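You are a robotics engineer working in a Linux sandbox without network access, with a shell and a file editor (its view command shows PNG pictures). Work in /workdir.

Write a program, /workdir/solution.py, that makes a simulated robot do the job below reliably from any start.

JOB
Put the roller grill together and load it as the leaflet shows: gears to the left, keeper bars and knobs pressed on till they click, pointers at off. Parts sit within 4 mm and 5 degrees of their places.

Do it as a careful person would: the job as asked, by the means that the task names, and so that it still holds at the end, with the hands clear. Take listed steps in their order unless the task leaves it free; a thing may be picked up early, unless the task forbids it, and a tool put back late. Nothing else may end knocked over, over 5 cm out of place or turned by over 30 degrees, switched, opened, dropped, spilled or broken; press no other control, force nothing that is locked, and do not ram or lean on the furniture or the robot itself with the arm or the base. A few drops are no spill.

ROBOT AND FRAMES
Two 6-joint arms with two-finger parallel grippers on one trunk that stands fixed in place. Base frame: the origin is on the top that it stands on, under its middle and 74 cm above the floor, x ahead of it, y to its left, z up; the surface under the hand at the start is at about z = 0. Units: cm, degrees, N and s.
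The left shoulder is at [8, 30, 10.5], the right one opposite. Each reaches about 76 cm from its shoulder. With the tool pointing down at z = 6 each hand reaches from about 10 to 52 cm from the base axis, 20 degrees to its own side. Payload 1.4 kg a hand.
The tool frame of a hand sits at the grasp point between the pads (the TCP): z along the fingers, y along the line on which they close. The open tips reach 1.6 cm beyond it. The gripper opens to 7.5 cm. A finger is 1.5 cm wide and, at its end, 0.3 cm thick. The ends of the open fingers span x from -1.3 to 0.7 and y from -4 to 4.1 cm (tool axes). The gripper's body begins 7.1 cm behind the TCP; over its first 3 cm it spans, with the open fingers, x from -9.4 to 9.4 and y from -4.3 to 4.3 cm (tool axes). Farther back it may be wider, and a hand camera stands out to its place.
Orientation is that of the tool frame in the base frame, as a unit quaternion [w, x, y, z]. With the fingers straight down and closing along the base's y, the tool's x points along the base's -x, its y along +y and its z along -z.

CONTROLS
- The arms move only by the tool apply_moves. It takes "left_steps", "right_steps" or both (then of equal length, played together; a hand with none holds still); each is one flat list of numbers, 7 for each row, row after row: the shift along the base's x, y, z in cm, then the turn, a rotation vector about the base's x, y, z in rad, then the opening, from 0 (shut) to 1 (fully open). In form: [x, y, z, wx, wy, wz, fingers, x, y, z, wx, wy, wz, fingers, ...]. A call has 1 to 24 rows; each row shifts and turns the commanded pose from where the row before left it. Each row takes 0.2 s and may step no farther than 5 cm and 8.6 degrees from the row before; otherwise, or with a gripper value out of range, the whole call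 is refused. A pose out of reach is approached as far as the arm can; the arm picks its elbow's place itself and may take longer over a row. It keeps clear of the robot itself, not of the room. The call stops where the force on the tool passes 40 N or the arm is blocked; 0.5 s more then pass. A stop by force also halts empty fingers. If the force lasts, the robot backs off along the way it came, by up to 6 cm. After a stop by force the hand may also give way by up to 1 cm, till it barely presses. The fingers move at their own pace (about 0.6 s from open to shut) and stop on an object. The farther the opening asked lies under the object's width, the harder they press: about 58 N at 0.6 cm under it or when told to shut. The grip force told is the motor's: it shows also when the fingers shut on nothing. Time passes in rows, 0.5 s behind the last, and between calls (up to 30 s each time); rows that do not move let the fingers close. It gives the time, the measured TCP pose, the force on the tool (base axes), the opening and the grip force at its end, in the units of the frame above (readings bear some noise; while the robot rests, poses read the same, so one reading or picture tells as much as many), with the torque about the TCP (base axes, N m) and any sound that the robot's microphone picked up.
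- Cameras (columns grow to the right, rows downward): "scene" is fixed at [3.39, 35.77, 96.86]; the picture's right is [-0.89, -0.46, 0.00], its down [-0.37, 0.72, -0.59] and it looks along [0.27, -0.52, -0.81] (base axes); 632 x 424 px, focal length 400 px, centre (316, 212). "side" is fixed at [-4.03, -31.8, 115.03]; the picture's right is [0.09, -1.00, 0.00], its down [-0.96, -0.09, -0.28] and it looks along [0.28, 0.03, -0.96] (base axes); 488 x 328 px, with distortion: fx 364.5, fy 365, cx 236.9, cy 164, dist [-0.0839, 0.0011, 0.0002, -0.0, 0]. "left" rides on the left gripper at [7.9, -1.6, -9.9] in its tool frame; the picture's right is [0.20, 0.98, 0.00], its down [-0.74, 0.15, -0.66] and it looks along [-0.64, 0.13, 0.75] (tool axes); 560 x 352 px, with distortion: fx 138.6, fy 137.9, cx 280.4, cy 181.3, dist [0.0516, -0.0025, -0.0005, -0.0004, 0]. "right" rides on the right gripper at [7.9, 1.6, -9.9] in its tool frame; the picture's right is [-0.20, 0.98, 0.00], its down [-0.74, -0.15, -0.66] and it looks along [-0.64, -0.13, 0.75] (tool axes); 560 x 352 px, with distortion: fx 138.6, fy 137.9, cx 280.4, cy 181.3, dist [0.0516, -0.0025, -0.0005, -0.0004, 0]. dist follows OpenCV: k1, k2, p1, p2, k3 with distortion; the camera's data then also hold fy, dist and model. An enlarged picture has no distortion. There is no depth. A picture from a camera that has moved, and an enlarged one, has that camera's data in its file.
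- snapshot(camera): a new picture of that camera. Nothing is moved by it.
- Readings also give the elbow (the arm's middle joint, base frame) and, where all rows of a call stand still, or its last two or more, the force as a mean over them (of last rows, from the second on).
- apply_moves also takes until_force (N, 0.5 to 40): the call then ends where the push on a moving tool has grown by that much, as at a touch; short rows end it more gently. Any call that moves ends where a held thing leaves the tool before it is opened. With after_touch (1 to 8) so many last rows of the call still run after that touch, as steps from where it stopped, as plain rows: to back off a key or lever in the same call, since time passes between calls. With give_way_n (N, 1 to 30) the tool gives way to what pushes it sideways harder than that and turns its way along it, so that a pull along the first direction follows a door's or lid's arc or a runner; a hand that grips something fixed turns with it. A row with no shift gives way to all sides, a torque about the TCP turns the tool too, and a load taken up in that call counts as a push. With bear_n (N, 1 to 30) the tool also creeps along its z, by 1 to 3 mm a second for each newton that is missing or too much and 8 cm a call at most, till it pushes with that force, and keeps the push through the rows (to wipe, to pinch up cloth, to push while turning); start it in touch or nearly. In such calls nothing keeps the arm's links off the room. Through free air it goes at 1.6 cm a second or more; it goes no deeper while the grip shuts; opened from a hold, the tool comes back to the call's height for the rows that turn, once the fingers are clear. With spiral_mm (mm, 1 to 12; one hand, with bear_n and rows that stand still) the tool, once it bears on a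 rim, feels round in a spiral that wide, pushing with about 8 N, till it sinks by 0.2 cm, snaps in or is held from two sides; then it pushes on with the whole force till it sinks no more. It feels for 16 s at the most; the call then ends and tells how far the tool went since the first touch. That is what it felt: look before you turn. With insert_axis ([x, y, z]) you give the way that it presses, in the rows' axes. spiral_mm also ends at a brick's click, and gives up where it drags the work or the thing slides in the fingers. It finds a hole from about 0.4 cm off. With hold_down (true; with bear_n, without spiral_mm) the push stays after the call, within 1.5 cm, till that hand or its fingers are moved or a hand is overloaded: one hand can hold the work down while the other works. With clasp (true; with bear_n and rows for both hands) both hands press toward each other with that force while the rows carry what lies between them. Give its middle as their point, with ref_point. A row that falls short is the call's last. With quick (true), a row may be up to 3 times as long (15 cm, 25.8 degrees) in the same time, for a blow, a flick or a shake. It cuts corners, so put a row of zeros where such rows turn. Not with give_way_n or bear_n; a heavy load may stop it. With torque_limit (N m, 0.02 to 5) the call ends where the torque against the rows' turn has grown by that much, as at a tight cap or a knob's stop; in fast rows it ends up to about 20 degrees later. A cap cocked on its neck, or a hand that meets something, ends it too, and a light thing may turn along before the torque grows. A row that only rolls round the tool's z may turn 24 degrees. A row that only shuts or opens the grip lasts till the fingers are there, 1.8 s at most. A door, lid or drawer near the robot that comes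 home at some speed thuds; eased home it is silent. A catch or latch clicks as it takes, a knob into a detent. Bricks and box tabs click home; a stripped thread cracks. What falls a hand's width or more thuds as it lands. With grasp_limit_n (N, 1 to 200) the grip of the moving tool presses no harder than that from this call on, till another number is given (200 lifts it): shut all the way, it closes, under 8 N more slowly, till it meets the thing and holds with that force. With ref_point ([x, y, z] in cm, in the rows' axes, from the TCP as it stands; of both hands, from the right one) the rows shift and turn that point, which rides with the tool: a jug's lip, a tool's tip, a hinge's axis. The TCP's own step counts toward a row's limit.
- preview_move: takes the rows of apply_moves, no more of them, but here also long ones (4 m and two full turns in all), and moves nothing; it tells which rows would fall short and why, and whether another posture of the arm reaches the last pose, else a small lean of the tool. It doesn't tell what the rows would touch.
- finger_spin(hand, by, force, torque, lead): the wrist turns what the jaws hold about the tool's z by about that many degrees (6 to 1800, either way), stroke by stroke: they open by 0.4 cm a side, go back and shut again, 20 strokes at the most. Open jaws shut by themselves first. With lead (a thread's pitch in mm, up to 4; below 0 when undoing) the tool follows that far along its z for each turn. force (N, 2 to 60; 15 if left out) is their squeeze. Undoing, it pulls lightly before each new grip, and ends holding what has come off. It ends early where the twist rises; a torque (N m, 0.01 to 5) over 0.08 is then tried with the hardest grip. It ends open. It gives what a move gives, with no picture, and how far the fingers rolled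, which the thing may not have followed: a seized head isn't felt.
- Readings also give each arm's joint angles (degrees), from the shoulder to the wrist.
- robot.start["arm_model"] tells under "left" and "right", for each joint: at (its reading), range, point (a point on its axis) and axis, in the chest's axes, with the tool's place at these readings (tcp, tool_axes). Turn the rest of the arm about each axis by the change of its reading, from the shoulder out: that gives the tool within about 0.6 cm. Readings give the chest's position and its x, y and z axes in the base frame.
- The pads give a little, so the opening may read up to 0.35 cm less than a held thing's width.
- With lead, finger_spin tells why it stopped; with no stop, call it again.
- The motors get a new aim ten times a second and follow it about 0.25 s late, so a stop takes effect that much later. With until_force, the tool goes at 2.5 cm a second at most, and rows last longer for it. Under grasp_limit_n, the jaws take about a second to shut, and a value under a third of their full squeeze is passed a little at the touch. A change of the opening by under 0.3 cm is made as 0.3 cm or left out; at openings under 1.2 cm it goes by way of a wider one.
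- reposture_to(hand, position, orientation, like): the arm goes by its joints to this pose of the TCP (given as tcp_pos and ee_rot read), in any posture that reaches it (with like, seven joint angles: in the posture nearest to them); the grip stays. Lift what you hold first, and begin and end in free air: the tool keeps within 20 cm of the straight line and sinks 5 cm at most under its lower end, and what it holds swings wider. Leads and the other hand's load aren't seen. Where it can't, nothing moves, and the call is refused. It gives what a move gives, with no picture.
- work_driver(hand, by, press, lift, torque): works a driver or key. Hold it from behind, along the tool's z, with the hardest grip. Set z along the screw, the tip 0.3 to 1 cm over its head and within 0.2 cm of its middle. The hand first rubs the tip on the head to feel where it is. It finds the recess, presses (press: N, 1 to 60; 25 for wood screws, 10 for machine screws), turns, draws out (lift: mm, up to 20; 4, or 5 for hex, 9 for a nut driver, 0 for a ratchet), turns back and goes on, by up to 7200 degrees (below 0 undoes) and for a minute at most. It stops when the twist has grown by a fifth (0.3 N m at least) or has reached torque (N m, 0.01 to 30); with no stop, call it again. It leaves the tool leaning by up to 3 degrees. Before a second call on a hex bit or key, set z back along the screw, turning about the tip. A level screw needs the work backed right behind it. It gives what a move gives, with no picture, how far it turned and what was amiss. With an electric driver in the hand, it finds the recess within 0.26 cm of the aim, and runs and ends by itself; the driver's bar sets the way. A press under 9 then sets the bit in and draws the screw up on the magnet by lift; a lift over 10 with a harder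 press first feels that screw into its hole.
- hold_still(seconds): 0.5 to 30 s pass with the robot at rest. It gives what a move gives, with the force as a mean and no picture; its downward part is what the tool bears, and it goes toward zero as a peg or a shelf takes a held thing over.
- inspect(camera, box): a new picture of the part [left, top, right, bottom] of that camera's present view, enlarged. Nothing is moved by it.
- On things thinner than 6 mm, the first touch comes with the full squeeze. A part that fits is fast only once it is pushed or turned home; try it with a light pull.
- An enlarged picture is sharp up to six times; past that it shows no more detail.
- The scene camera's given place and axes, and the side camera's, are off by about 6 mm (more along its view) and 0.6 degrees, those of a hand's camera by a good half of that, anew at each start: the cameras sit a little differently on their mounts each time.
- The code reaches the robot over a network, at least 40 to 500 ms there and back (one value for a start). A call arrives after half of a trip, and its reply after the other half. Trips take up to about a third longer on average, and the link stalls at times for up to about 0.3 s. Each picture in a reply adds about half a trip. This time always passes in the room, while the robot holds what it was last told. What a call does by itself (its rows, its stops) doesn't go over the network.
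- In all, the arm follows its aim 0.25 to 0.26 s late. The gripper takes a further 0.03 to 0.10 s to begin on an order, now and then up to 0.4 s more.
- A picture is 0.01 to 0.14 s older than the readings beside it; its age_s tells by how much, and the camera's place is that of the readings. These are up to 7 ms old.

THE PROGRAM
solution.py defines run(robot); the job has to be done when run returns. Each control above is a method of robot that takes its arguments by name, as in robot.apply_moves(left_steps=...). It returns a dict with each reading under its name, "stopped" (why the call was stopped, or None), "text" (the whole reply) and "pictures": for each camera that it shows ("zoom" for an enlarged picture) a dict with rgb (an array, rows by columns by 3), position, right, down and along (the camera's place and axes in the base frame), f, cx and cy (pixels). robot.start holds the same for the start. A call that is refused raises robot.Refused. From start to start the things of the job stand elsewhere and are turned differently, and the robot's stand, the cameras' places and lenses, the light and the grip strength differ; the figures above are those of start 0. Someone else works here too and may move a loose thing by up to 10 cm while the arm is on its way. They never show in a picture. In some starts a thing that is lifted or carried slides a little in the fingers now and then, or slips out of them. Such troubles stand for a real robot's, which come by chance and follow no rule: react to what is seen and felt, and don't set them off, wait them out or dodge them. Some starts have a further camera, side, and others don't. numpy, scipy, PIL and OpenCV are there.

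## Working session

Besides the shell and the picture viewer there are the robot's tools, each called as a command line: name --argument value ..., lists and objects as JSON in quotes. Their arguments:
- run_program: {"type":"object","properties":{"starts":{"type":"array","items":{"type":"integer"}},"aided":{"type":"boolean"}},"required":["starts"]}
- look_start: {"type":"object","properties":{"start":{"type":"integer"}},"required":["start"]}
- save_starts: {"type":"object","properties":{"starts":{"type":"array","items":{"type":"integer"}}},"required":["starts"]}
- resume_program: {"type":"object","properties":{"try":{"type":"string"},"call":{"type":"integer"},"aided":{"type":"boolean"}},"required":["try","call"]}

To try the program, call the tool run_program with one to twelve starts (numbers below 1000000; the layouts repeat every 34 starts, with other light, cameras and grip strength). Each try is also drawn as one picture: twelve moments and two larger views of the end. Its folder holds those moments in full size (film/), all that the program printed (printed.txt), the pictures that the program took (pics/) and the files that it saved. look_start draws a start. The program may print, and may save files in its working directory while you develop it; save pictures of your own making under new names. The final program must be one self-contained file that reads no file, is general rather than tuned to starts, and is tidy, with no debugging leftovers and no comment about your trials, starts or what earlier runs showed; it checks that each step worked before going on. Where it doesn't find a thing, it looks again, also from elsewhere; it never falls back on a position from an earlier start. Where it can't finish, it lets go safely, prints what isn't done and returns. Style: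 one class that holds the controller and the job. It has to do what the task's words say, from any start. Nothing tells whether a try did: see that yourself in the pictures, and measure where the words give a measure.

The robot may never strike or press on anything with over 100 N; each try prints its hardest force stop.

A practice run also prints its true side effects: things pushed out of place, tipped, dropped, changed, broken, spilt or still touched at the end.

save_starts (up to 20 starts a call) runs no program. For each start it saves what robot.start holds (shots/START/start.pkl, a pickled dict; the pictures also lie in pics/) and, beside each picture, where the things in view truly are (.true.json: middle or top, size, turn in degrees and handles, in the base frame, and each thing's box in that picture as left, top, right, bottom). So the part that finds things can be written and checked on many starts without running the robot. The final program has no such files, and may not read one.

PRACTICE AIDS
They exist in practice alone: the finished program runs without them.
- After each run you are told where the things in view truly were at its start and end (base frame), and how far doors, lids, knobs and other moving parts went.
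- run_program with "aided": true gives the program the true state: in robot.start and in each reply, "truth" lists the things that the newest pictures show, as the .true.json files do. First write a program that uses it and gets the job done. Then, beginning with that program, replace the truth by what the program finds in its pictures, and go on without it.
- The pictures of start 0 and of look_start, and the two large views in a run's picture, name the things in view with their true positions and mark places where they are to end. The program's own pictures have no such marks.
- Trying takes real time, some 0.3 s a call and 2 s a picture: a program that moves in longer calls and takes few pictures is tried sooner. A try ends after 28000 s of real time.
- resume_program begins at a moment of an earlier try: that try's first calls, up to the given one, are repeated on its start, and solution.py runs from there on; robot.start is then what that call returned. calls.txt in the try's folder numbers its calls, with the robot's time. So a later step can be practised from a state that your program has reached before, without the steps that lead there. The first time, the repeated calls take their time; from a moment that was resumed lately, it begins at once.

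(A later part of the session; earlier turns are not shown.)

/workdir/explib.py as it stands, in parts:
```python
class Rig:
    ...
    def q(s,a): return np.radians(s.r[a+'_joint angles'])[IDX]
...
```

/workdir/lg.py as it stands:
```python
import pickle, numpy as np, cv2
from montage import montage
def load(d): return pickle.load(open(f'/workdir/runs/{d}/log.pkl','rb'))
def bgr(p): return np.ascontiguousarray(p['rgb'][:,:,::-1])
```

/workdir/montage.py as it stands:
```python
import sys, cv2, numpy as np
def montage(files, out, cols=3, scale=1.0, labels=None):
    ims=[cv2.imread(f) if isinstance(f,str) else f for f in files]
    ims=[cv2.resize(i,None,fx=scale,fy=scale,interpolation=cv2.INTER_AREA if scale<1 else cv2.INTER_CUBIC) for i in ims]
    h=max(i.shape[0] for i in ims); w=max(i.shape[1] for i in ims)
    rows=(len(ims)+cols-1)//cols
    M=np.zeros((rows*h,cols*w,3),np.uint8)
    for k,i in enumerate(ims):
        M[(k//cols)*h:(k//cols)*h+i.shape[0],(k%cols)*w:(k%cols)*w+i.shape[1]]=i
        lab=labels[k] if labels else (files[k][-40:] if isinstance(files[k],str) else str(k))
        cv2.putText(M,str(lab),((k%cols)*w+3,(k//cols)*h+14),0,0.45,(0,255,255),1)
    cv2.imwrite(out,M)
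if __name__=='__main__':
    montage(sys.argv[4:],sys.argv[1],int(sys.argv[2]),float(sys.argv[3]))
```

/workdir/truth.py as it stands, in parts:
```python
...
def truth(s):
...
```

View /workdir/m.png

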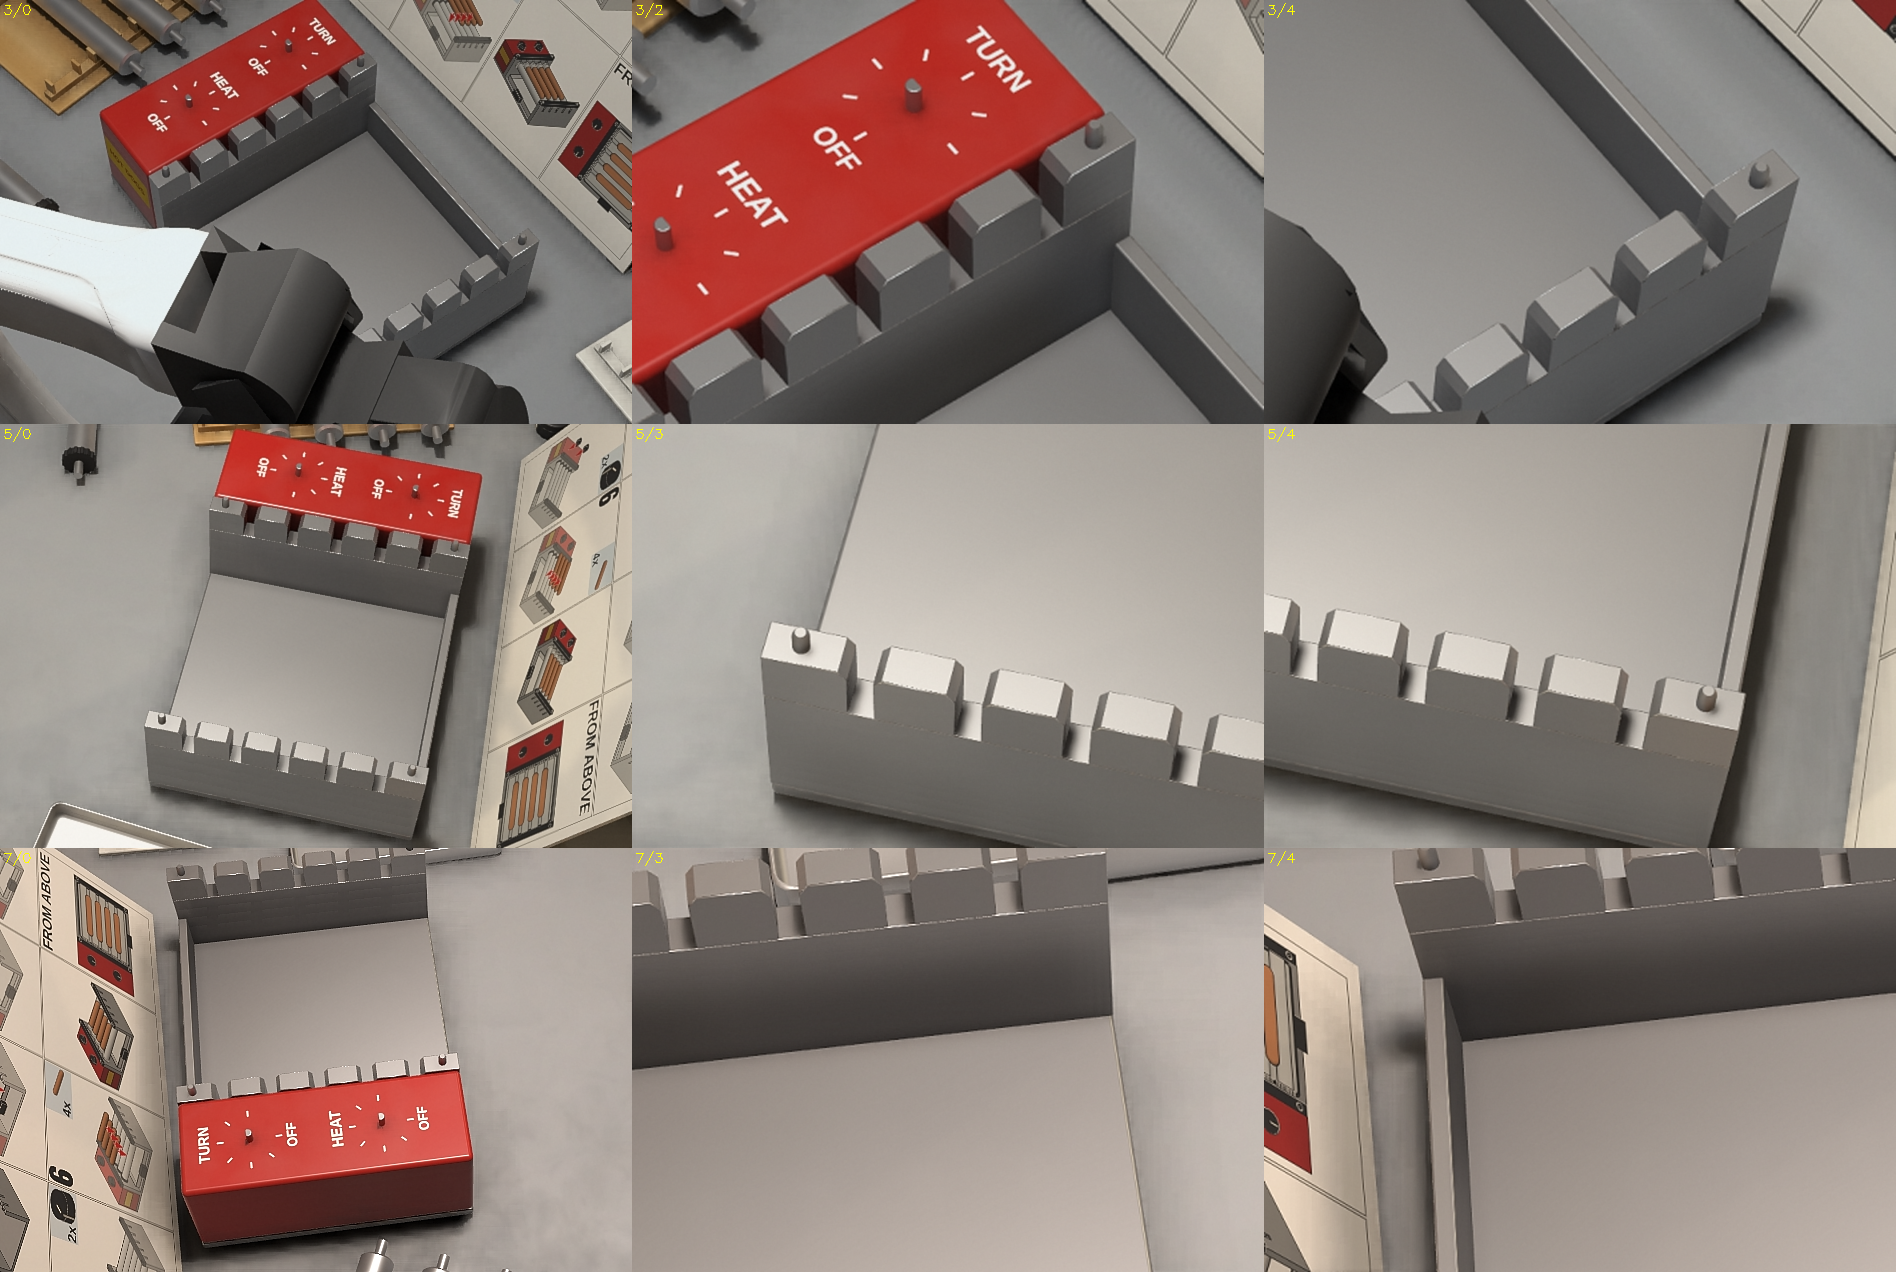

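```bash
mkdir -p /workdir/src; cd /workdir; cat > src/a_head.py <<'EOF'
"""Puts the roller grill together and loads it: pan, rollers, keeper bars, knobs, bratwursts.

Lengths are in cm, angles in radians unless named otherwise, and poses are 4 x 4 matrices.
The grill's frame has x to its right, y to its back and z up, with the origin under its middle.
"""
import itertools
from types import SimpleNamespace as Record

import cv2
import numpy as np
from scipy import ndimage
from scipy.spatial import ConvexHull
from scipy.spatial.transform import Rotation

X, Y, Z = np.eye(3)
BRIGHT, DARK, REDDISH, ANY = (0.58, 0.58, 0.58), (-0.58, -0.58, -0.58), (0.9, -0.45, -0.45), (0, 0, 0)


def turn(vector):
    """The rotation matrix of a rotation vector."""
    return cv2.Rodrigues(np.asarray(vector, float))[0]


def turn_vector(matrix):
    return Rotation.from_matrix(matrix).as_rotvec()


def pose(position=(0, 0, 0), rotation=(0, 0, 0)):
    """A pose from a position and a rotation matrix or vector."""
    result = np.eye(4)
    result[:3, :3] = rotation if np.ndim(rotation) == 2 else turn(rotation)
    result[:3, 3] = position
    return result


def inverse(frame):
    return pose(-frame[:3, 3] @ frame[:3, :3], frame[:3, :3].T)


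def carry(frame, points):
    return np.asarray(points) @ frame[:3, :3].T + frame[:3, 3]


def twist(frame):
    """Position and rotation vector of a pose, as six numbers."""
    return np.r_[frame[:3, 3], turn_vector(frame[:3, :3])]


def untwist(numbers):
    return pose(numbers[:3], numbers[3:6])


def unit(vectors):
    return vectors / np.maximum(np.linalg.norm(vectors, axis=-1, keepdims=True), 1e-9)


def box(xs, ys, zs):
    return np.array(list(itertools.product(xs, ys, zs)), float)


def lathe(profile, axis=2, at=(0, 0, 0), sides=24):
    """Points of a body of revolution; the profile lists (place along the axis, radius)."""
    angles = (np.arange(sides) + 0.5) * 2 * np.pi / sides
    points = [(radius * np.cos(a), radius * np.sin(a), along) for along, radius in profile for a in angles]
    return np.roll(points, axis + 1, axis=1) + at


def rounded(xs, ys, zs, radius):
    """Points of a box with rounded edges."""
    ball = unit(np.array([d for d in itertools.product((-1, -0.41, 0, 0.41, 1), repeat=3) if max(map(abs, d)) == 1]))
    corners = box(*[(low + radius, high - radius) for low, high in (xs, ys, zs)])
    return (corners[:, None] + radius * ball).reshape(-1, 3)


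def make_shape(solids, spacing=0.3):
    """A union of convex solids, each given as (points, tone): its faces and samples along its edges.

    The tone says how the solid's colour differs from what lies around it.
    """
    planes, starts, rows, balls = [], [], [], []
    for points, tone in solids:
        hull = ConvexHull(points)
        starts.append(sum(map(len, planes)))
        planes.append(np.unique(hull.equations.round(4), axis=0))
        middle = (points.min(0) + points.max(0)) / 2
        balls.append(np.r_[middle, np.linalg.norm(points - middle, axis=1).max()])
        for face, corner in itertools.product(range(len(hull.simplices)), range(3)):
            other = hull.neighbors[face, corner]
            first, second = hull.equations[[face, other], :3]
            if other < face or first @ second > 0.9995:
                continue
            a, b = points[np.delete(hull.simplices[face], corner)]
            length = np.linalg.norm(b - a)
            count = int(length / spacing) + 1
            rows += [np.r_[a + (b - a) * (k + 0.5) / count, (b - a) / count, first, second, tone] for k in range(count)]
    rows = np.array(rows)
    return Record(solids=planes, planes=np.vstack(planes), starts=np.array(starts), balls=np.array(balls),
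                  points=rows[:, 0:3], steps=rows[:, 3:6], first=rows[:, 6:9], second=rows[:, 9:12],
                  tones=rows[:, 12:15], corners=np.vstack([points for points, _ in solids]))


def hidden(shape, eye, points, grow=-0.03):
    """Which points the shape hides from the eye; all in the shape's frame."""
    rays = points - eye
    lengths = np.linalg.norm(rays, axis=1)
    ways = rays / lengths[:, None]
    result = np.zeros(len(points), bool)
    for planes, ball in zip(shape.solids, shape.balls):
        along = np.clip(ways @ (ball[:3] - eye), 0, lengths)
        near = np.flatnonzero((np.linalg.norm(eye + ways * along[:, None] - ball[:3], axis=1) < ball[3] + max(grow, 0)) & ~result)
        outside = planes[:, :3] @ eye + planes[:, 3] - grow
        slope = rays[near] @ planes[:, :3].T
        crossing = -outside / np.where(np.abs(slope) < 1e-9, 1e-9, slope)
        enters = np.where(slope <= -1e-9, crossing, 0).max(1, initial=0)
        leaves = np.where(slope > -1e-9, crossing, 1).min(1, initial=1)
        result[near] = enters < leaves
    return result


EOF
cat > vis0.py <<'EOF'
exec(open('/workdir/src/a_head.py').read())
def make_view(pic):
    R=np.array([pic['right'],pic['down'],pic['along']],float).T
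    U,_,V=np.linalg.svd(R)
    img=np.log(pic['rgb'].astype(np.float32)+25)
    return Record(eye=pose(pic['position'],U@V),f=pic['f'],centre=np.array([pic['cx'],pic['cy']])-0.5,rgb=pic['rgb'],img=cv2.GaussianBlur(img,(0,0),0.7))
def project(view,P):
    return view.centre+view.f*P[:,:2]/np.maximum(P[:,2:],1e-3)
def outline(view,shape,T,screens=()):
    eye=inverse(T)[:3,3]; to=eye-shape.points
    a=(to*shape.first).sum(1)>0; b=(to*shape.second).sum(1)>0
    rim=a!=b
    idx=np.flatnonzero(rim|(a&b&((shape.first*shape.second).sum(1)<0.75)))
    P=carry(T,shape.points[idx]); uv=project(view,P); h,w=view.img.shape[:2]
    ok=(P[:,2]>1.5)&(uv>3).all(1)&(uv<[w-4,h-4]).all(1)
    idx=idx[ok]; idx=idx[~hidden(shape,eye,shape.points[idx])]
    for s,F,grow in screens:
        G=inverse(F); idx=idx[~hidden(s,G[:3,3],carry(G@T,shape.points[idx]),grow)]
    return idx,rim[idx]
def measure(view,shape,T,idx,rim,reach):
    P=carry(T,shape.points[idx]); uv=project(view,P)
    t=project(view,P+shape.steps[idx]@T[:3,:3].T*0.1)-uv; L=np.linalg.norm(t,axis=1)*10; t=unit(t)
    n=np.c_[-t[:,1],t[:,0]]
    out=project(view,P+0.02*(shape.first[idx]+shape.second[idx])@T[:3,:3].T)-uv
    n*=np.where((out*n).sum(1)<0,-1,1)[:,None]
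    s=np.arange(-reach-1,reach+2,dtype=float)
    prof=0
    for k in (-1,0,1):
        g=(uv[:,None]+n[:,None]*s[None,:,None]+(t*k*np.clip(L/3,0.5,2.5)[:,None])[:,None]).astype(np.float32)
        prof=prof+cv2.remap(view.img,g[...,0],g[...,1],cv2.INTER_LINEAR,borderMode=cv2.BORDER_REPLICATE)/3
    d=prof[:,:-2]-prof[:,2:]
    tone=shape.tones[idx]*rim[:,None]
    st=np.where(tone.any(1)[:,None],np.maximum(np.einsum('nkc,nc->nk',d,tone),0),np.linalg.norm(d,axis=2))
    l,c,r=st[:,:-2],st[:,1:-1],st[:,2:]
    peak=(c>l)&(c>=r)
    off=s[2:-2]+np.where(peak,0.5*(l-r)/np.minimum(l-2*c+r,-1e-9),0)
    w=np.where(peak,c**2/(c**2+0.08**2),0)*(0.3+0.7*c/(c.max(1,keepdims=True)+1e-9))
    return Record(P=P,uv=uv,n=n,off=off,w=w,size=np.minimum(L/4,1))
def jac(view,m,T):
    # d(residual px)/d(twist in object frame)
    P=m.P; g=view.f/P[:,2:]*np.c_[m.n,-(m.n*P[:,:2]).sum(1)/P[:,2]]
    g=g@T[:3,:3]; p=carry(inverse(T),P)
    return np.c_[g,np.cross(p,g)],g
def assign(m,shift,sig):
    w=m.w*np.exp(-0.5*((m.off-shift[:,None])/sig)**2); tot=w.sum(1)
    return (w*m.off).sum(1)/(tot+1e-9),tot/(tot+0.15)
def fit(view,shape,T0,prior,sigmas=(8,5,3,2,1.3,1),screens=(),T=None):
    T=T0.copy() if T is None else T
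    for sig in sigmas:
        idx,rim=outline(view,shape,T,screens)
        if len(idx)<10: return None
        m=measure(view,shape,T,idx,rim,int(3*sig)+2); J,g=jac(view,m,T)
        e0=twist(inverse(T0)@T); x=np.zeros(6)
        for it in range(8):
            tg,c=assign(m,J@x,sig); w=c*m.size/sig**2/4
            H=J.T@(J*w[:,None]); x=np.linalg.solve(H+prior,J.T@(w*tg)-prior@e0)
        T=T@untwist(x)
    m.idx=idx; m.res=tg-J@x; m.c=c; m.J=J; m.g=g
    return Record(T=T,H=H,score=(c*m.size).sum()/m.size.sum(),m=m)
def draw(view,shape,T,screens=(),z=1,img=None,col=(0,255,0)):
    idx,rim=outline(view,shape,T,screens)
    im=cv2.resize(np.ascontiguousarray(view.rgb[:,:,::-1]),None,fx=z,fy=z,interpolation=cv2.INTER_CUBIC) if img is None else img
    for u in (project(view,carry(T,shape.points[idx]))+0.5)*z: im[int(u[1]),int(u[0]):int(u[0])+2]=col
    return im
GP=dict(x0=-14.8,xr=-7.2,xl=-5.6,xi=13.2,x1=14.8,H=10.0,Hr=10.0,hp=0.6,pitch=3.5,sw=0.4,zb=7.8,ch=0.3,hb=4.5,yb=10.0,yp=9.4,rp=0.28,hpin=0.9,xs=-11,ys0=-4.5,ys1=4.5,rs=0.3,hs=11.1,t0=2.0,t1=2.5,rr=0.3,chz=0.3,xrr=-7.2,x0r=-14.8,yr=10.5)
def grill_solids(p):
    p=Record(**p); S=[(box((p.x0,p.x1),(-10.5,10.5),(0,p.hp)),ANY),(rounded((p.x0r,p.xrr),(-p.yr,p.yr),(p.hp,p.Hr),p.rr),REDDISH),(box((p.xl,p.xi),(p.yb,10.5),(p.hp,p.hb)),ANY)]
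    for xs in ((p.xr,p.xl),(p.xi,p.x1)):
        S.append((box(xs,(-10.5,10.5),(p.hp,p.zb)),ANY))
        for k in range(6):
            a,b=(k-3)*p.pitch+p.sw,(k-2)*p.pitch-p.sw; a2,b2=a+p.ch,b-p.ch
            if k==0: a=a2=-10.5
            if k==5: b=b2=10.5
            S.append((np.vstack([box(xs,(a,b),(p.zb,p.H-p.chz)),box(xs,(a2,b2),(p.H,))]),ANY))
        for y in (-p.yp,p.yp): S.append((lathe([(p.H,p.rp),(p.H+p.hpin-0.25,p.rp),(p.H+p.hpin,p.rp-0.12)],at=(np.mean(xs),y,0),sides=16),ANY))
    for y in (p.ys0,p.ys1):
        S.append((lathe([(p.Hr,p.rs),(p.hs,p.rs)],at=(p.xs,y,0),sides=16),(-0.9,0.45,0.45)))
        for k in range(7):
            S.append((carry(pose((p.xs,y,0),(0,0,-np.pi/2-k*np.pi/4)),box((p.t0,p.t1),(-0.06,0.06),(p.Hr-0.001,p.Hr+0.001))),(0,0.7,0.7)))
    return S
EOF
cat > t1.py <<'EOF'
from vis0 import *; from lg import *; from truth import truth
import time
G=make_shape(grill_solids(GP)); print(len(G.points))
ims=[]
for s,idx in ((3,[0,2]),(5,[0,4]),(7,[0]),(9,[1])):
    L=load(f'006_start{s}')['log']; t=truth(s)['roller grill'][0]
    W=pose([*t['centre'][:2],0],[0,0,np.radians(t['yaw'])])
    v=make_view(L[0]['pic']); t0=time.time()
    r=fit(v,G,inverse(v.eye)@W,np.diag([1,1,1,1e3,1e3,1e3]),(12,12,8,8,5,3,2)); print(r.score,twist(inverse(W)@v.eye@r.T),time.time()-t0)
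    for i in idx: ims.append(draw(make_view(L[i]['pic']),G,r.T))
montage(ims,'m.png',3,1)
EOF
python3 t1.py
```

```text
6740
0.674409546977556 [-8.81668121e-01  2.71956413e-02 -3.85437898e-01 -6.81580932e-04
  2.06464194e-02 -5.86904022e-03] 0.3716263771057129
0.7762788246250767 [-1.75929164 -0.14282475 -0.87448644 -0.01128463  0.02722527 -0.00224955] 0.35779500007629395
0.7750665957246439 [ 2.17037547 -0.19510257  0.14811387 -0.00409013 -0.03333488 -0.00764706] 0.3184034824371338
0.7708683727606225 [-0.72205322  0.10404083  0.42571635  0.01887155 -0.01072652 -0.00207912] 0.35829806327819824
```

View /workdir/m.png

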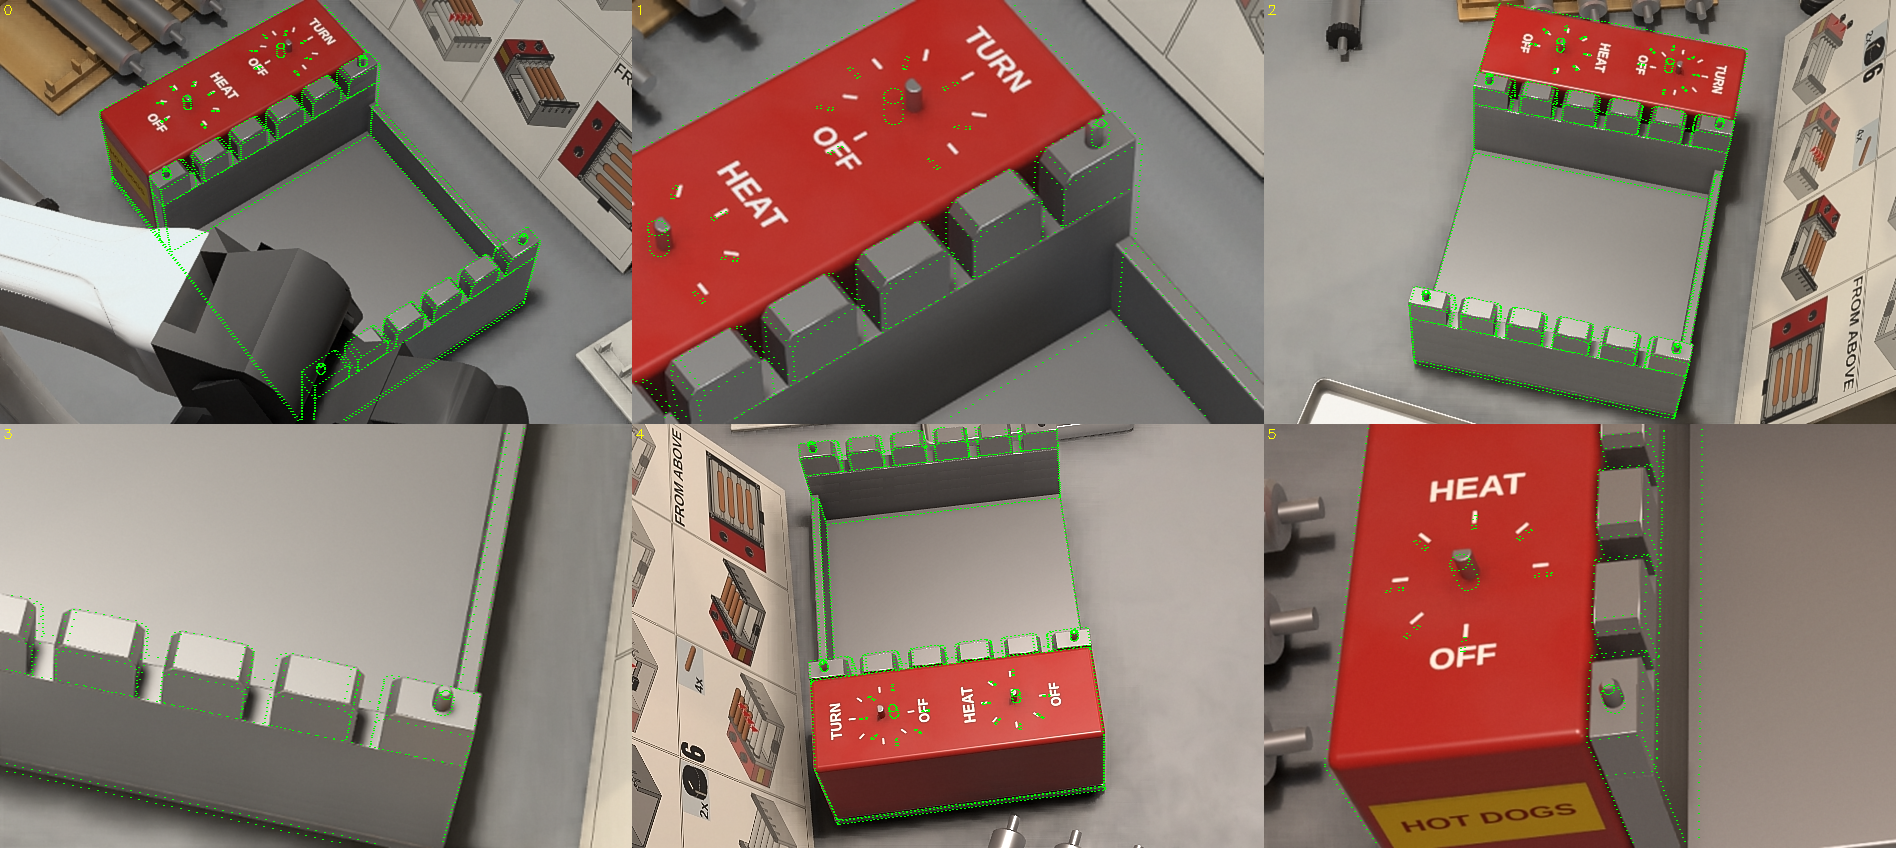

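```bash
cd /workdir; cat > pfit.py <<'EOF'
from vis0 import *
def sample_map(solids,spacing=0.3):
    rows=[];base=0
    for points,tone in solids:
        hull=ConvexHull(points)
        for face,corner in itertools.product(range(len(hull.simplices)),range(3)):
            other=hull.neighbors[face,corner]; first,second=hull.equations[[face,other],:3]
            if other<face or first@second>0.9995: continue
            i,j=np.delete(hull.simplices[face],corner); count=int(np.linalg.norm(points[j]-points[i])/spacing)+1
            rows+=[(base+i,base+j,(k+0.5)/count) for k in range(count)]
        base+=len(points)
    r=np.array(rows); return r[:,0].astype(int),r[:,1].astype(int),r[:,2:]
def pfit(fn,P,free,groups,sigmas,pw=1/0.3**2,spacing=0.3):
    """groups: list of Record(views,T,T0,prior,screens)"""
    P=dict(P)
    for sig in sigmas:
        so=fn(P); sh=make_shape(so,spacing); i,j,f=sample_map(so,spacing)
        D=[]
        for k in free:
            c=(np.vstack([p for p,_ in fn({**P,k:P[k]+1e-3})])-sh.corners)/1e-3; D.append(c[i]*(1-f)+c[j]*f)
        D=np.array(D); nf=len(free); N=nf+6*len(groups); ms=[]
        for gi,g in enumerate(groups):
            for v in g.views:
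                idx,rim=outline(v,sh,g.T,g.screens)
                if len(idx)<10: continue
                m=measure(v,sh,g.T,idx,rim,int(3*sig)+2); J,gg=jac(v,m,g.T)
                m.J=np.c_[np.einsum('nc,knc->nk',gg,D[:,idx]),J]; m.cols=np.r_[np.arange(nf),nf+6*gi+np.arange(6)]; ms.append(m)
        x=np.zeros(N)
        for it in range(8):
            H=np.zeros((N,N)); b=np.zeros(N); H[:nf,:nf]+=np.eye(nf)*pw; sc=[]
            for gi,g in enumerate(groups):
                s=slice(nf+6*gi,nf+6*gi+6); H[s,s]+=g.prior; b[s]-=g.prior@twist(inverse(g.T0)@g.T)
            for m in ms:
                tg,c=assign(m,m.J@x[m.cols],sig); w=c*m.size/sig**2/4; sc.append((c*m.size).sum()/m.size.sum())
                H[np.ix_(m.cols,m.cols)]+=m.J.T@(m.J*w[:,None]); b[m.cols]+=m.J.T@(w*tg)
            x=np.linalg.solve(H,b)
        for k,d in zip(free,x): P[k]+=d
        for gi,g in enumerate(groups): g.T=g.T@untwist(x[nf+6*gi:nf+6*gi+6])
        print(sig,round(np.mean(sc),3),end=' | ')
    sd=np.sqrt(np.diag(np.linalg.inv(H)))[:nf]
    print(); print({k:round(float(P[k]),3) for k in free}); print('sd max',dict((k,round(float(s),3)) for k,s in zip(free,sd) if s>0.01))
    return P
EOF
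cat > t1.py <<'EOF'
from pfit import *; from lg import *; from truth import truth
GP.update(ys0=-4.4,ys1=5.4,Hr=10.0,yp=9.3,t0=2.1,t1=2.6,hp=0.5)
G=make_shape(grill_solids(GP)); groups=[]
for s in (1,3,5,6,7,9):
    L=load(f'006_start{s}')['log']; t=truth(s)['roller grill'][0]
    W=pose([*t['centre'][:2],0],[0,0,np.radians(t['yaw'])])
    for cam in('scene','side'):
        vs=[make_view(l['pic']) for l in L if l['cam']==cam and l['tag']=='grill']
        T0=inverse(vs[0].eye)@W; pr=np.diag([1,1,1,3e3,3e3,3e3])
        r=fit(vs[0],G,T0,pr,(12,12,8,8,5,3,2)); 
        if r.score>0.55: groups.append(Record(views=vs,T=r.T,T0=T0,prior=pr,screens=(),s=s,W=W))
print(len(groups))
free=[k for k in GP if k not in('x0','x1')]
P=pfit(grill_solids,GP,free,groups,(5,5,4,3,3,2,2,1.5,1.5,1,1,1))
for g in groups: print(g.s,twist(inverse(g.W)@g.views[0].eye@g.T).round(3))
G=make_shape(grill_solids(P)); pickle.dump((P,[g.T for g in groups]),open('gp.pkl','wb'))
ims=[draw(groups[a].views[b],G,groups[a].T) for a,b in ((2,2),(4,3),(4,1),(-2,1),(-2,4),(-4,1))]
montage(ims,'m.png',3,1)
EOF
python3 t1.py
```

```text
12
5 0.854 | 5 0.861 | 4 0.853 | 3 0.842 | 3 0.842 | 2 0.824 | 2 0.824 | 1.5 0.808 | 1.5 0.808 | 1 0.776 | 1 0.774 | 1 0.775 | 
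{'xr': -7.223, 'xl': -5.845, 'xi': 13.431, 'H': 9.448, 'Hr': 9.506, 'hp': 0.655, 'pitch': 3.604, 'sw': 0.449, 'zb': 6.81, 'ch': 0.28, 'hb': 4.382, 'yb': 9.841, 'yp': 9.312, 'rp': 0.298, 'hpin': 0.923, 'xs': -11.027, 'ys0': -4.215, 'ys1': 5.393, 'rs': 0.261, 'hs': 10.515, 't0': 1.878, 't1': 2.377, 'rr': 0.457, 'chz': 0.38, 'xrr': -7.211, 'x0r': -14.825, 'yr': 10.491}
sd max {'H': 0.01, 'Hr': 0.011, 'hb': 0.012, 'hpin': 0.01, 'hs': 0.014, 'rr': 0.016, 'xrr': 0.011}
1 [ 1.491  0.176 -0.246 -0.007 -0.01  -0.009]
1 [-0.475 -0.309 -0.41  -0.003 -0.001 -0.006]
3 [-0.775 -0.06   0.184 -0.007  0.007 -0.008]
3 [ 0.111  0.182  0.266  0.01  -0.004  0.004]
5 [-1.299e+00 -8.400e-02  6.500e-02 -7.000e-03  3.000e-03 -1.000e-03]
5 [-0.403 -0.083  0.515 -0.001 -0.001  0.014]
6 [-0.863 -0.54   0.436 -0.007  0.003  0.001]
6 [-0.651  0.894  0.628  0.005  0.    -0.002]
7 [ 1.547 -0.215  1.367  0.    -0.014 -0.006]
7 [ 0.16   0.898  0.816  0.01   0.002 -0.001]
9 [-0.836  0.237  0.633  0.007 -0.     0.007]
9 [ 0.284  0.134  0.397  0.009 -0.003 -0.006]
```

View /workdir/m.png

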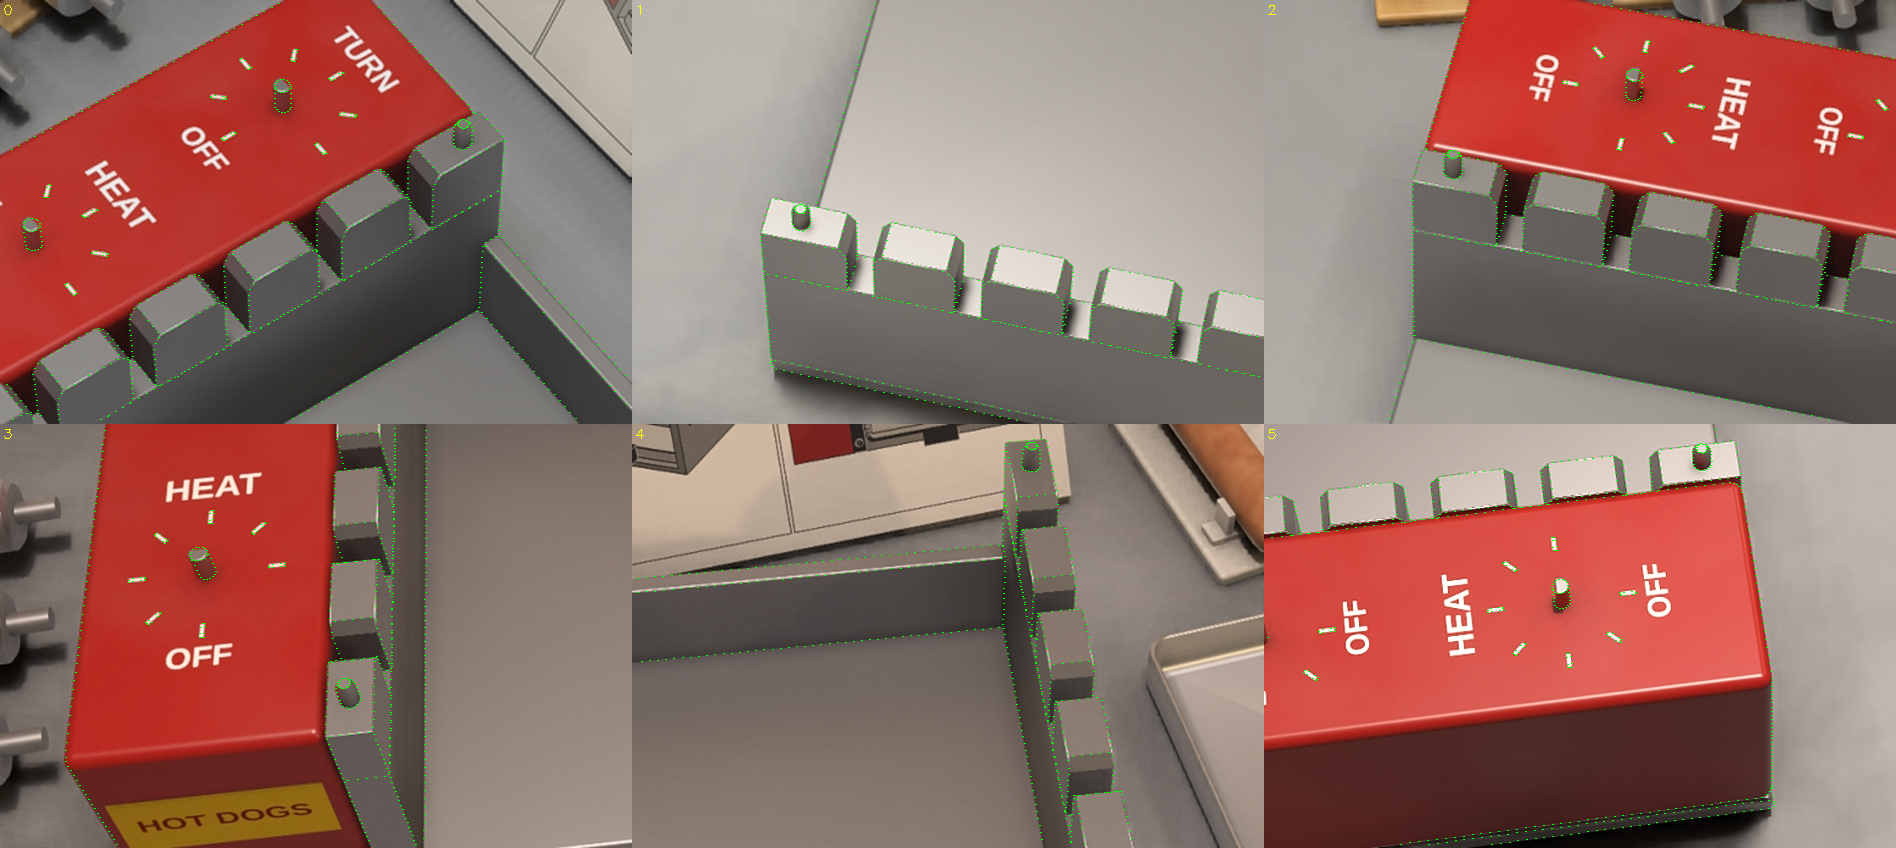

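```bash
cd /workdir
python3 - <<'EOF'
from lg import *
ims=[];lab=[]
for s in (1,3,5,7):
    L=load(f'006_start{s}')['log']
    seen=set()
    for i,l in enumerate(L):
        if l['cam']=='scene' and l['tag'] in('drip pan','keeper bar','dial knob','steel roller') and l['tag'] not in seen:
            seen.add(l['tag']); ims.append(bgr(l['pic'])); lab.append(f'{s}/{i}')
montage(ims,'m.png',4,0.75,lab)
EOF
```

```text
(no output)
```

View /workdir/m.png

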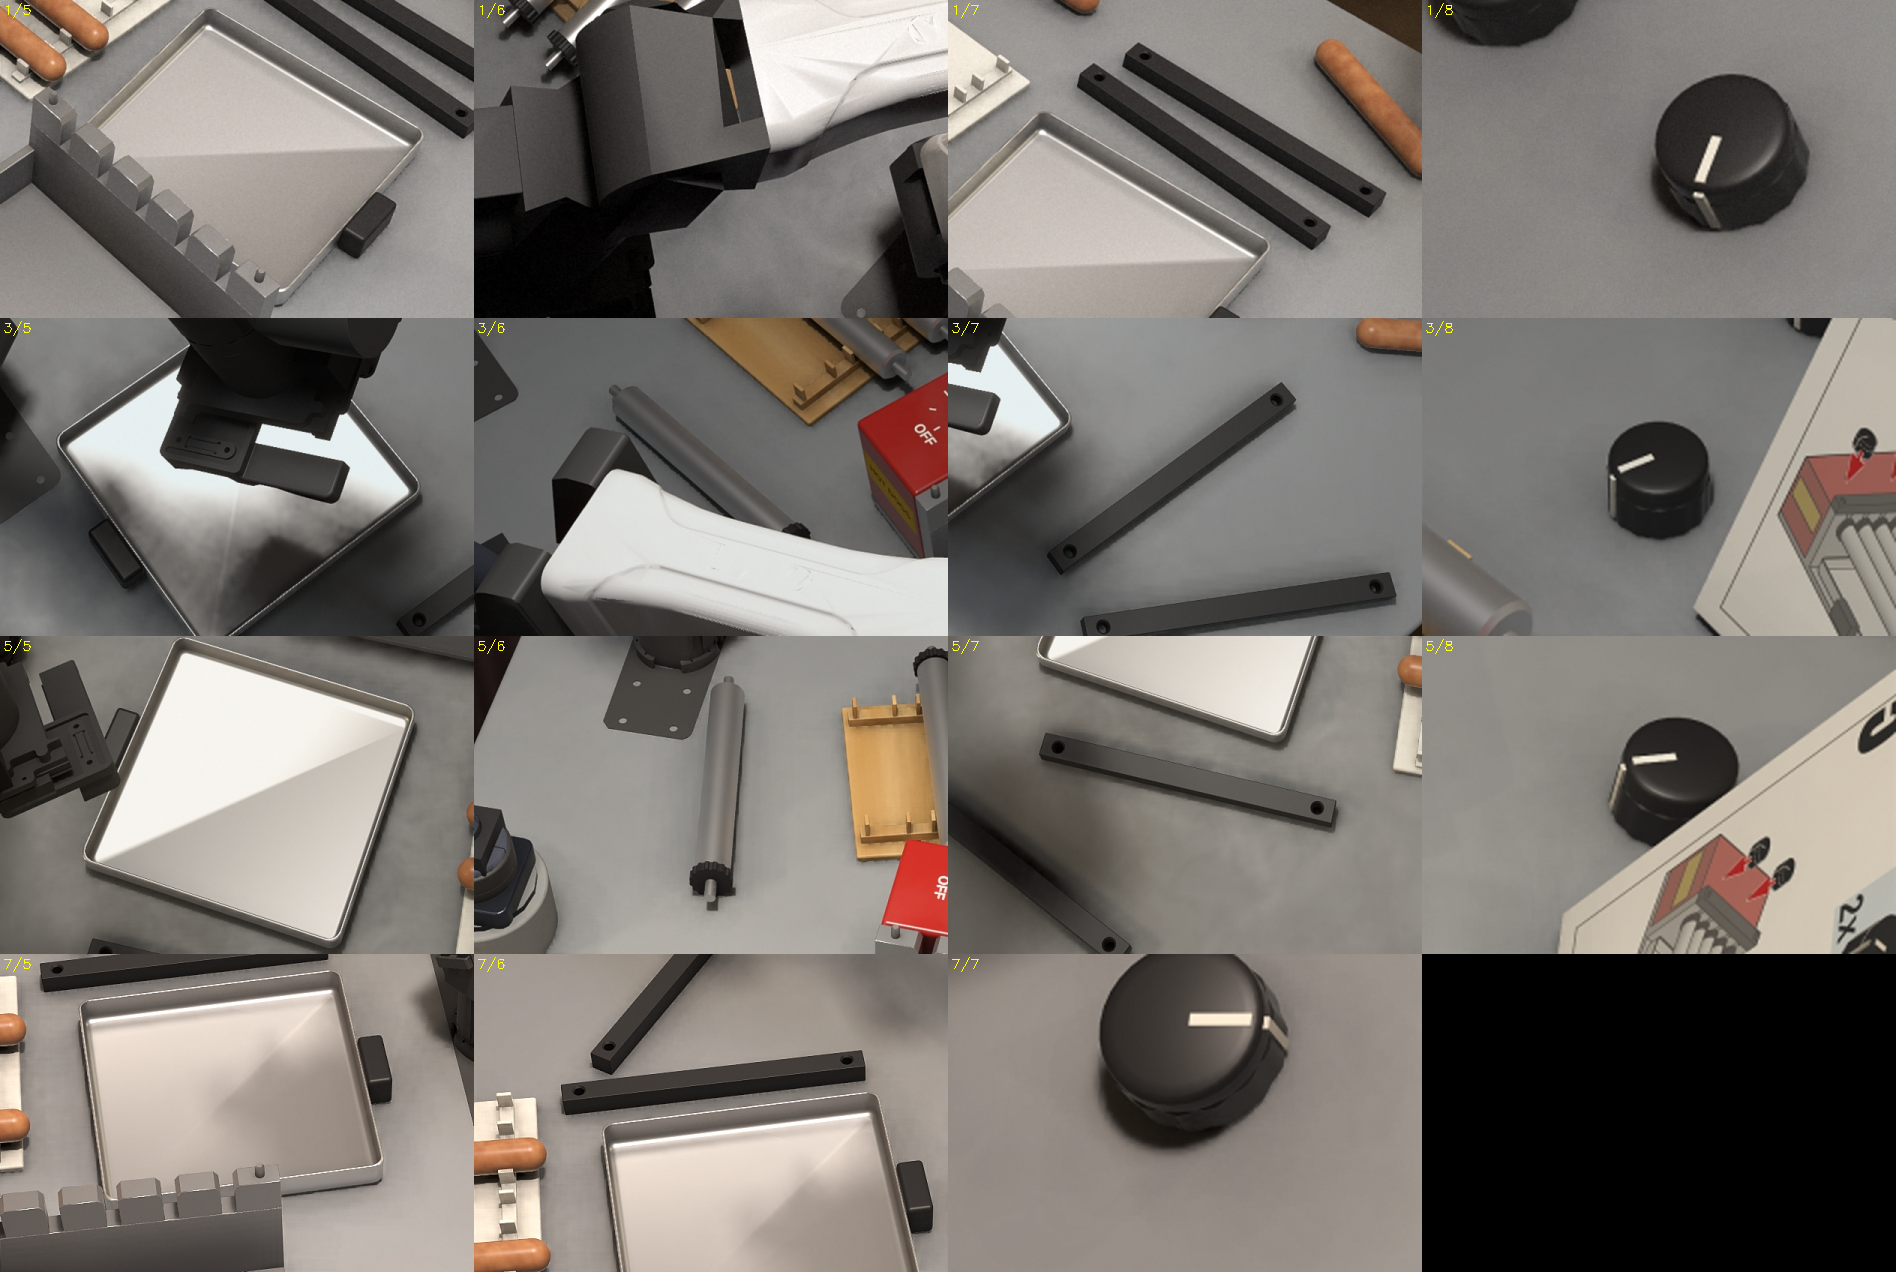

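```bash
cd /workdir; cat > t2.py <<'EOF'
from pfit import *; from lg import *; from truth import truth
P,Ts=pickle.load(open('gp.pkl','rb')); G=make_shape(grill_solids(P))
def pan_solids(p):
    p=Record(**p); S=[]
    ang=np.radians([0,30,60,90]); ring=lambda r:[(sx*(p.w-p.rc+r*np.cos(a)),(p.yb-p.rc if sy>0 else p.yf+p.rc)+sy*r*np.sin(a)) for sx,sy,A in((1,1,ang),(-1,1,ang[::-1]),(-1,-1,ang),(1,-1,ang[::-1])) for a in A]
    o=ring(p.rc); i=ring(p.rc-0.1)
    for k in range(16):
        S.append((np.array([(*q[j%16],z) for q in(o,i) for j in(k,k+1) for z in(p.z0,p.h)]),ANY))
    S.append((rounded((-p.hw,p.hw),(p.hy0,p.hy1),(p.hz0,p.hz1),p.hr),DARK))
    return S
PP=dict(w=9.2,yb=10.4,yf=-8.8,rc=0.8,z0=-1.1,h=0.6,hw=2.0,hy0=-10.4,hy1=-8.8,hz0=-1.0,hz1=1.2,hr=0.3)
def roller_solids(p):
    p=Record(**p)
    return [(lathe([(p.g1,p.r),(p.t1,p.r)],0),ANY),(lathe([(p.g0,p.rg),(p.g1,p.rg)],0),DARK),(lathe([(-p.L,p.rp),(p.g0,p.rp)],0,sides=16),ANY),(lathe([(p.t1,p.rp),(p.L,p.rp)],0,sides=16),ANY)]
RP=dict(g0=-9.2,g1=-8.5,t1=9.2,r=1.3,rg=1.5,rp=0.3,L=10.8)
def keeper_solids(p):
    p=Record(**p)
    return [(box((-p.w,p.w),(-p.L,p.L),(-p.h,p.h)),DARK)]+[(lathe([(p.h-0.001,p.r),(p.h+0.001,p.r)],at=(0,y,0),sides=16),DARK) for y in(-p.y,p.y)]
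KP=dict(w=0.8,L=10.5,h=0.7,r=0.5,y=9.3)
def knob_solids(p):
    p=Record(**p)
    return [(lathe([(-1,p.r0),(p.z1,p.r0),(p.h-0.2,p.r1),(p.h-0.06,p.r1-0.06),(p.h,p.r1-0.2)]),DARK),(box((-p.w,p.w),(-p.a,-p.b),(p.h,p.h+0.01)),BRIGHT),(box((-p.w,p.w),(-p.c,-1.4),(p.s0,p.s1)),BRIGHT)]
NP=dict(r0=1.6,z1=0.2,r1=1.5,h=0.98,w=0.11,a=1.35,b=0.25,c=1.63,s0=-0.8,s1=0.6)
def saus_solids(p):
    p=Record(**p)
    return [(lathe([(s*(p.L-p.e+p.e*np.sin(a)),p.r*np.cos(a)) for s in(-1,1) for a in np.radians([0,20,40,60,80])],0),REDDISH)]
SP=dict(L=6.7,r=1.1,e=1.1)
if __name__=='__main__':
  ims=[]
  for name,fn,PR,free in (('drip pan',pan_solids,PP,[k for k in PP if k not in('yb','z0')]),('steel roller',roller_solids,RP,list(RP)),('keeper bar',keeper_solids,KP,list(KP)),('dial knob',knob_solids,NP,list(NP)),('bratwurst',saus_solids,SP,list(SP))):
    sh=make_shape(fn(PR)); groups=[]; gi=0
    for s in (1,3,5,6,7,9):
        L=load(f'006_start{s}')['log']; tr=truth(s); t=tr['roller grill'][0]
        W=pose([*t['centre'][:2],0.56],[0,0,np.radians(t['yaw'])])
        for cam in('scene','side'):
            CW=Ts[gi]@inverse(W); gi+=1
            vs=[make_view(l['pic']) for l in L if l['cam']==cam and (l['tag']==name or name=='bratwurst')]
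            for t in tr[name]:
                T0=CW@pose(t['centre'],[0,0,np.radians(t['yaw'])])
                c=[v for v in vs if np.abs(project(v,T0[None,:3,3])[0]/v.img.shape[1::-1]-0.5).max()<0.3]
                if not c: continue
                v=max(c,key=lambda v:v.f); pr=np.diag([4,4,30,1e4,1e4,1e3])
                r=fit(v,sh,T0,pr,(30,20,12,8,5,3,2) if 'knob' in name else (12,8,5,3,2))
                if r and r.score>0.66: groups.append(Record(views=[v],T=r.T,T0=T0,prior=pr,screens=()))
    print(name,len(groups))
    Q=pfit(fn,PR,free,groups,(5,4,3,2,2,1.5,1.5,1.2))
    sh=make_shape(fn(Q),0.15)
    groups.sort(key=lambda g:-g.views[0].f/g.T[2,3])
    ims+=[draw(g.views[0],sh,g.T) for g in groups[:(3 if name=='drip pan' else 2 if name!='bratwurst' else 0)]]
  montage(ims,'m.png',3,1)
EOF
python3 t2.py
```

```text
drip pan 12
5 0.882 | 4 0.866 | 3 0.842 | 2 0.799 | 2 0.8 | 1.5 0.762 | 1.5 0.761 | 1.2 0.726 | 
{'w': 9.114, 'yf': -8.524, 'rc': 0.56, 'h': 0.801, 'hw': 2.181, 'hy0': -10.379, 'hy1': -8.597, 'hz0': -1.083, 'hz1': 1.346, 'hr': 0.294}
sd max {'yf': 0.012, 'h': 0.011, 'hw': 0.026, 'hy0': 0.021, 'hy1': 0.022, 'hz0': 0.054, 'hz1': 0.05, 'hr': 0.068}
steel roller 9
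5 0.87 | 4 0.86 | 3 0.849 | 2 0.828 | 2 0.829 | 1.5 0.813 | 1.5 0.814 | 1.2 0.8 | 
{'g0': -9.351, 'g1': -8.61, 't1': 9.339, 'r': 1.311, 'rg': 1.537, 'rp': 0.0, 'L': 11.036}
sd max {'g0': 0.12, 'g1': 0.12, 't1': 0.121, 'rg': 0.014, 'rp': 0.014, 'L': 0.273}
keeper bar 20
5 0.865 | 4 0.854 | 3 0.84 | 2 0.817 | 2 0.818 | 1.5 0.81 | 1.5 0.81 | 1.2 0.804 | 
{'w': 0.79, 'L': 10.496, 'h': 0.661, 'r': 0.436, 'y': 9.312}
sd max {'L': 0.011, 'y': 0.011}
dial knob 23
5 0.867 | 4 0.857 | 3 0.84 | 2 0.81 | 2 0.808 | 1.5 0.784 | 1.5 0.784 | 1.2 0.759 | 
{'r0': 1.565, 'z1': -0.159, 'r1': 1.535, 'h': 0.953, 'w': 0.127, 'a': 1.362, 'b': 0.174, 'c': 1.624, 's0': -0.844, 's1': 0.753}
sd max {'z1': 0.23, 'b': 0.011, 's0': 0.032, 's1': 0.018}
bratwurst 23
5 0.861 | 4 0.859 | 3 0.857 | 2 0.857 | 2 0.857 | 1.5 0.856 | 1.5 0.856 | 1.2 0.855 | 
{'L': 6.714, 'r': 1.069, 'e': 1.127}
sd max {'L': 0.048, 'r': 0.013, 'e': 0.173}
```

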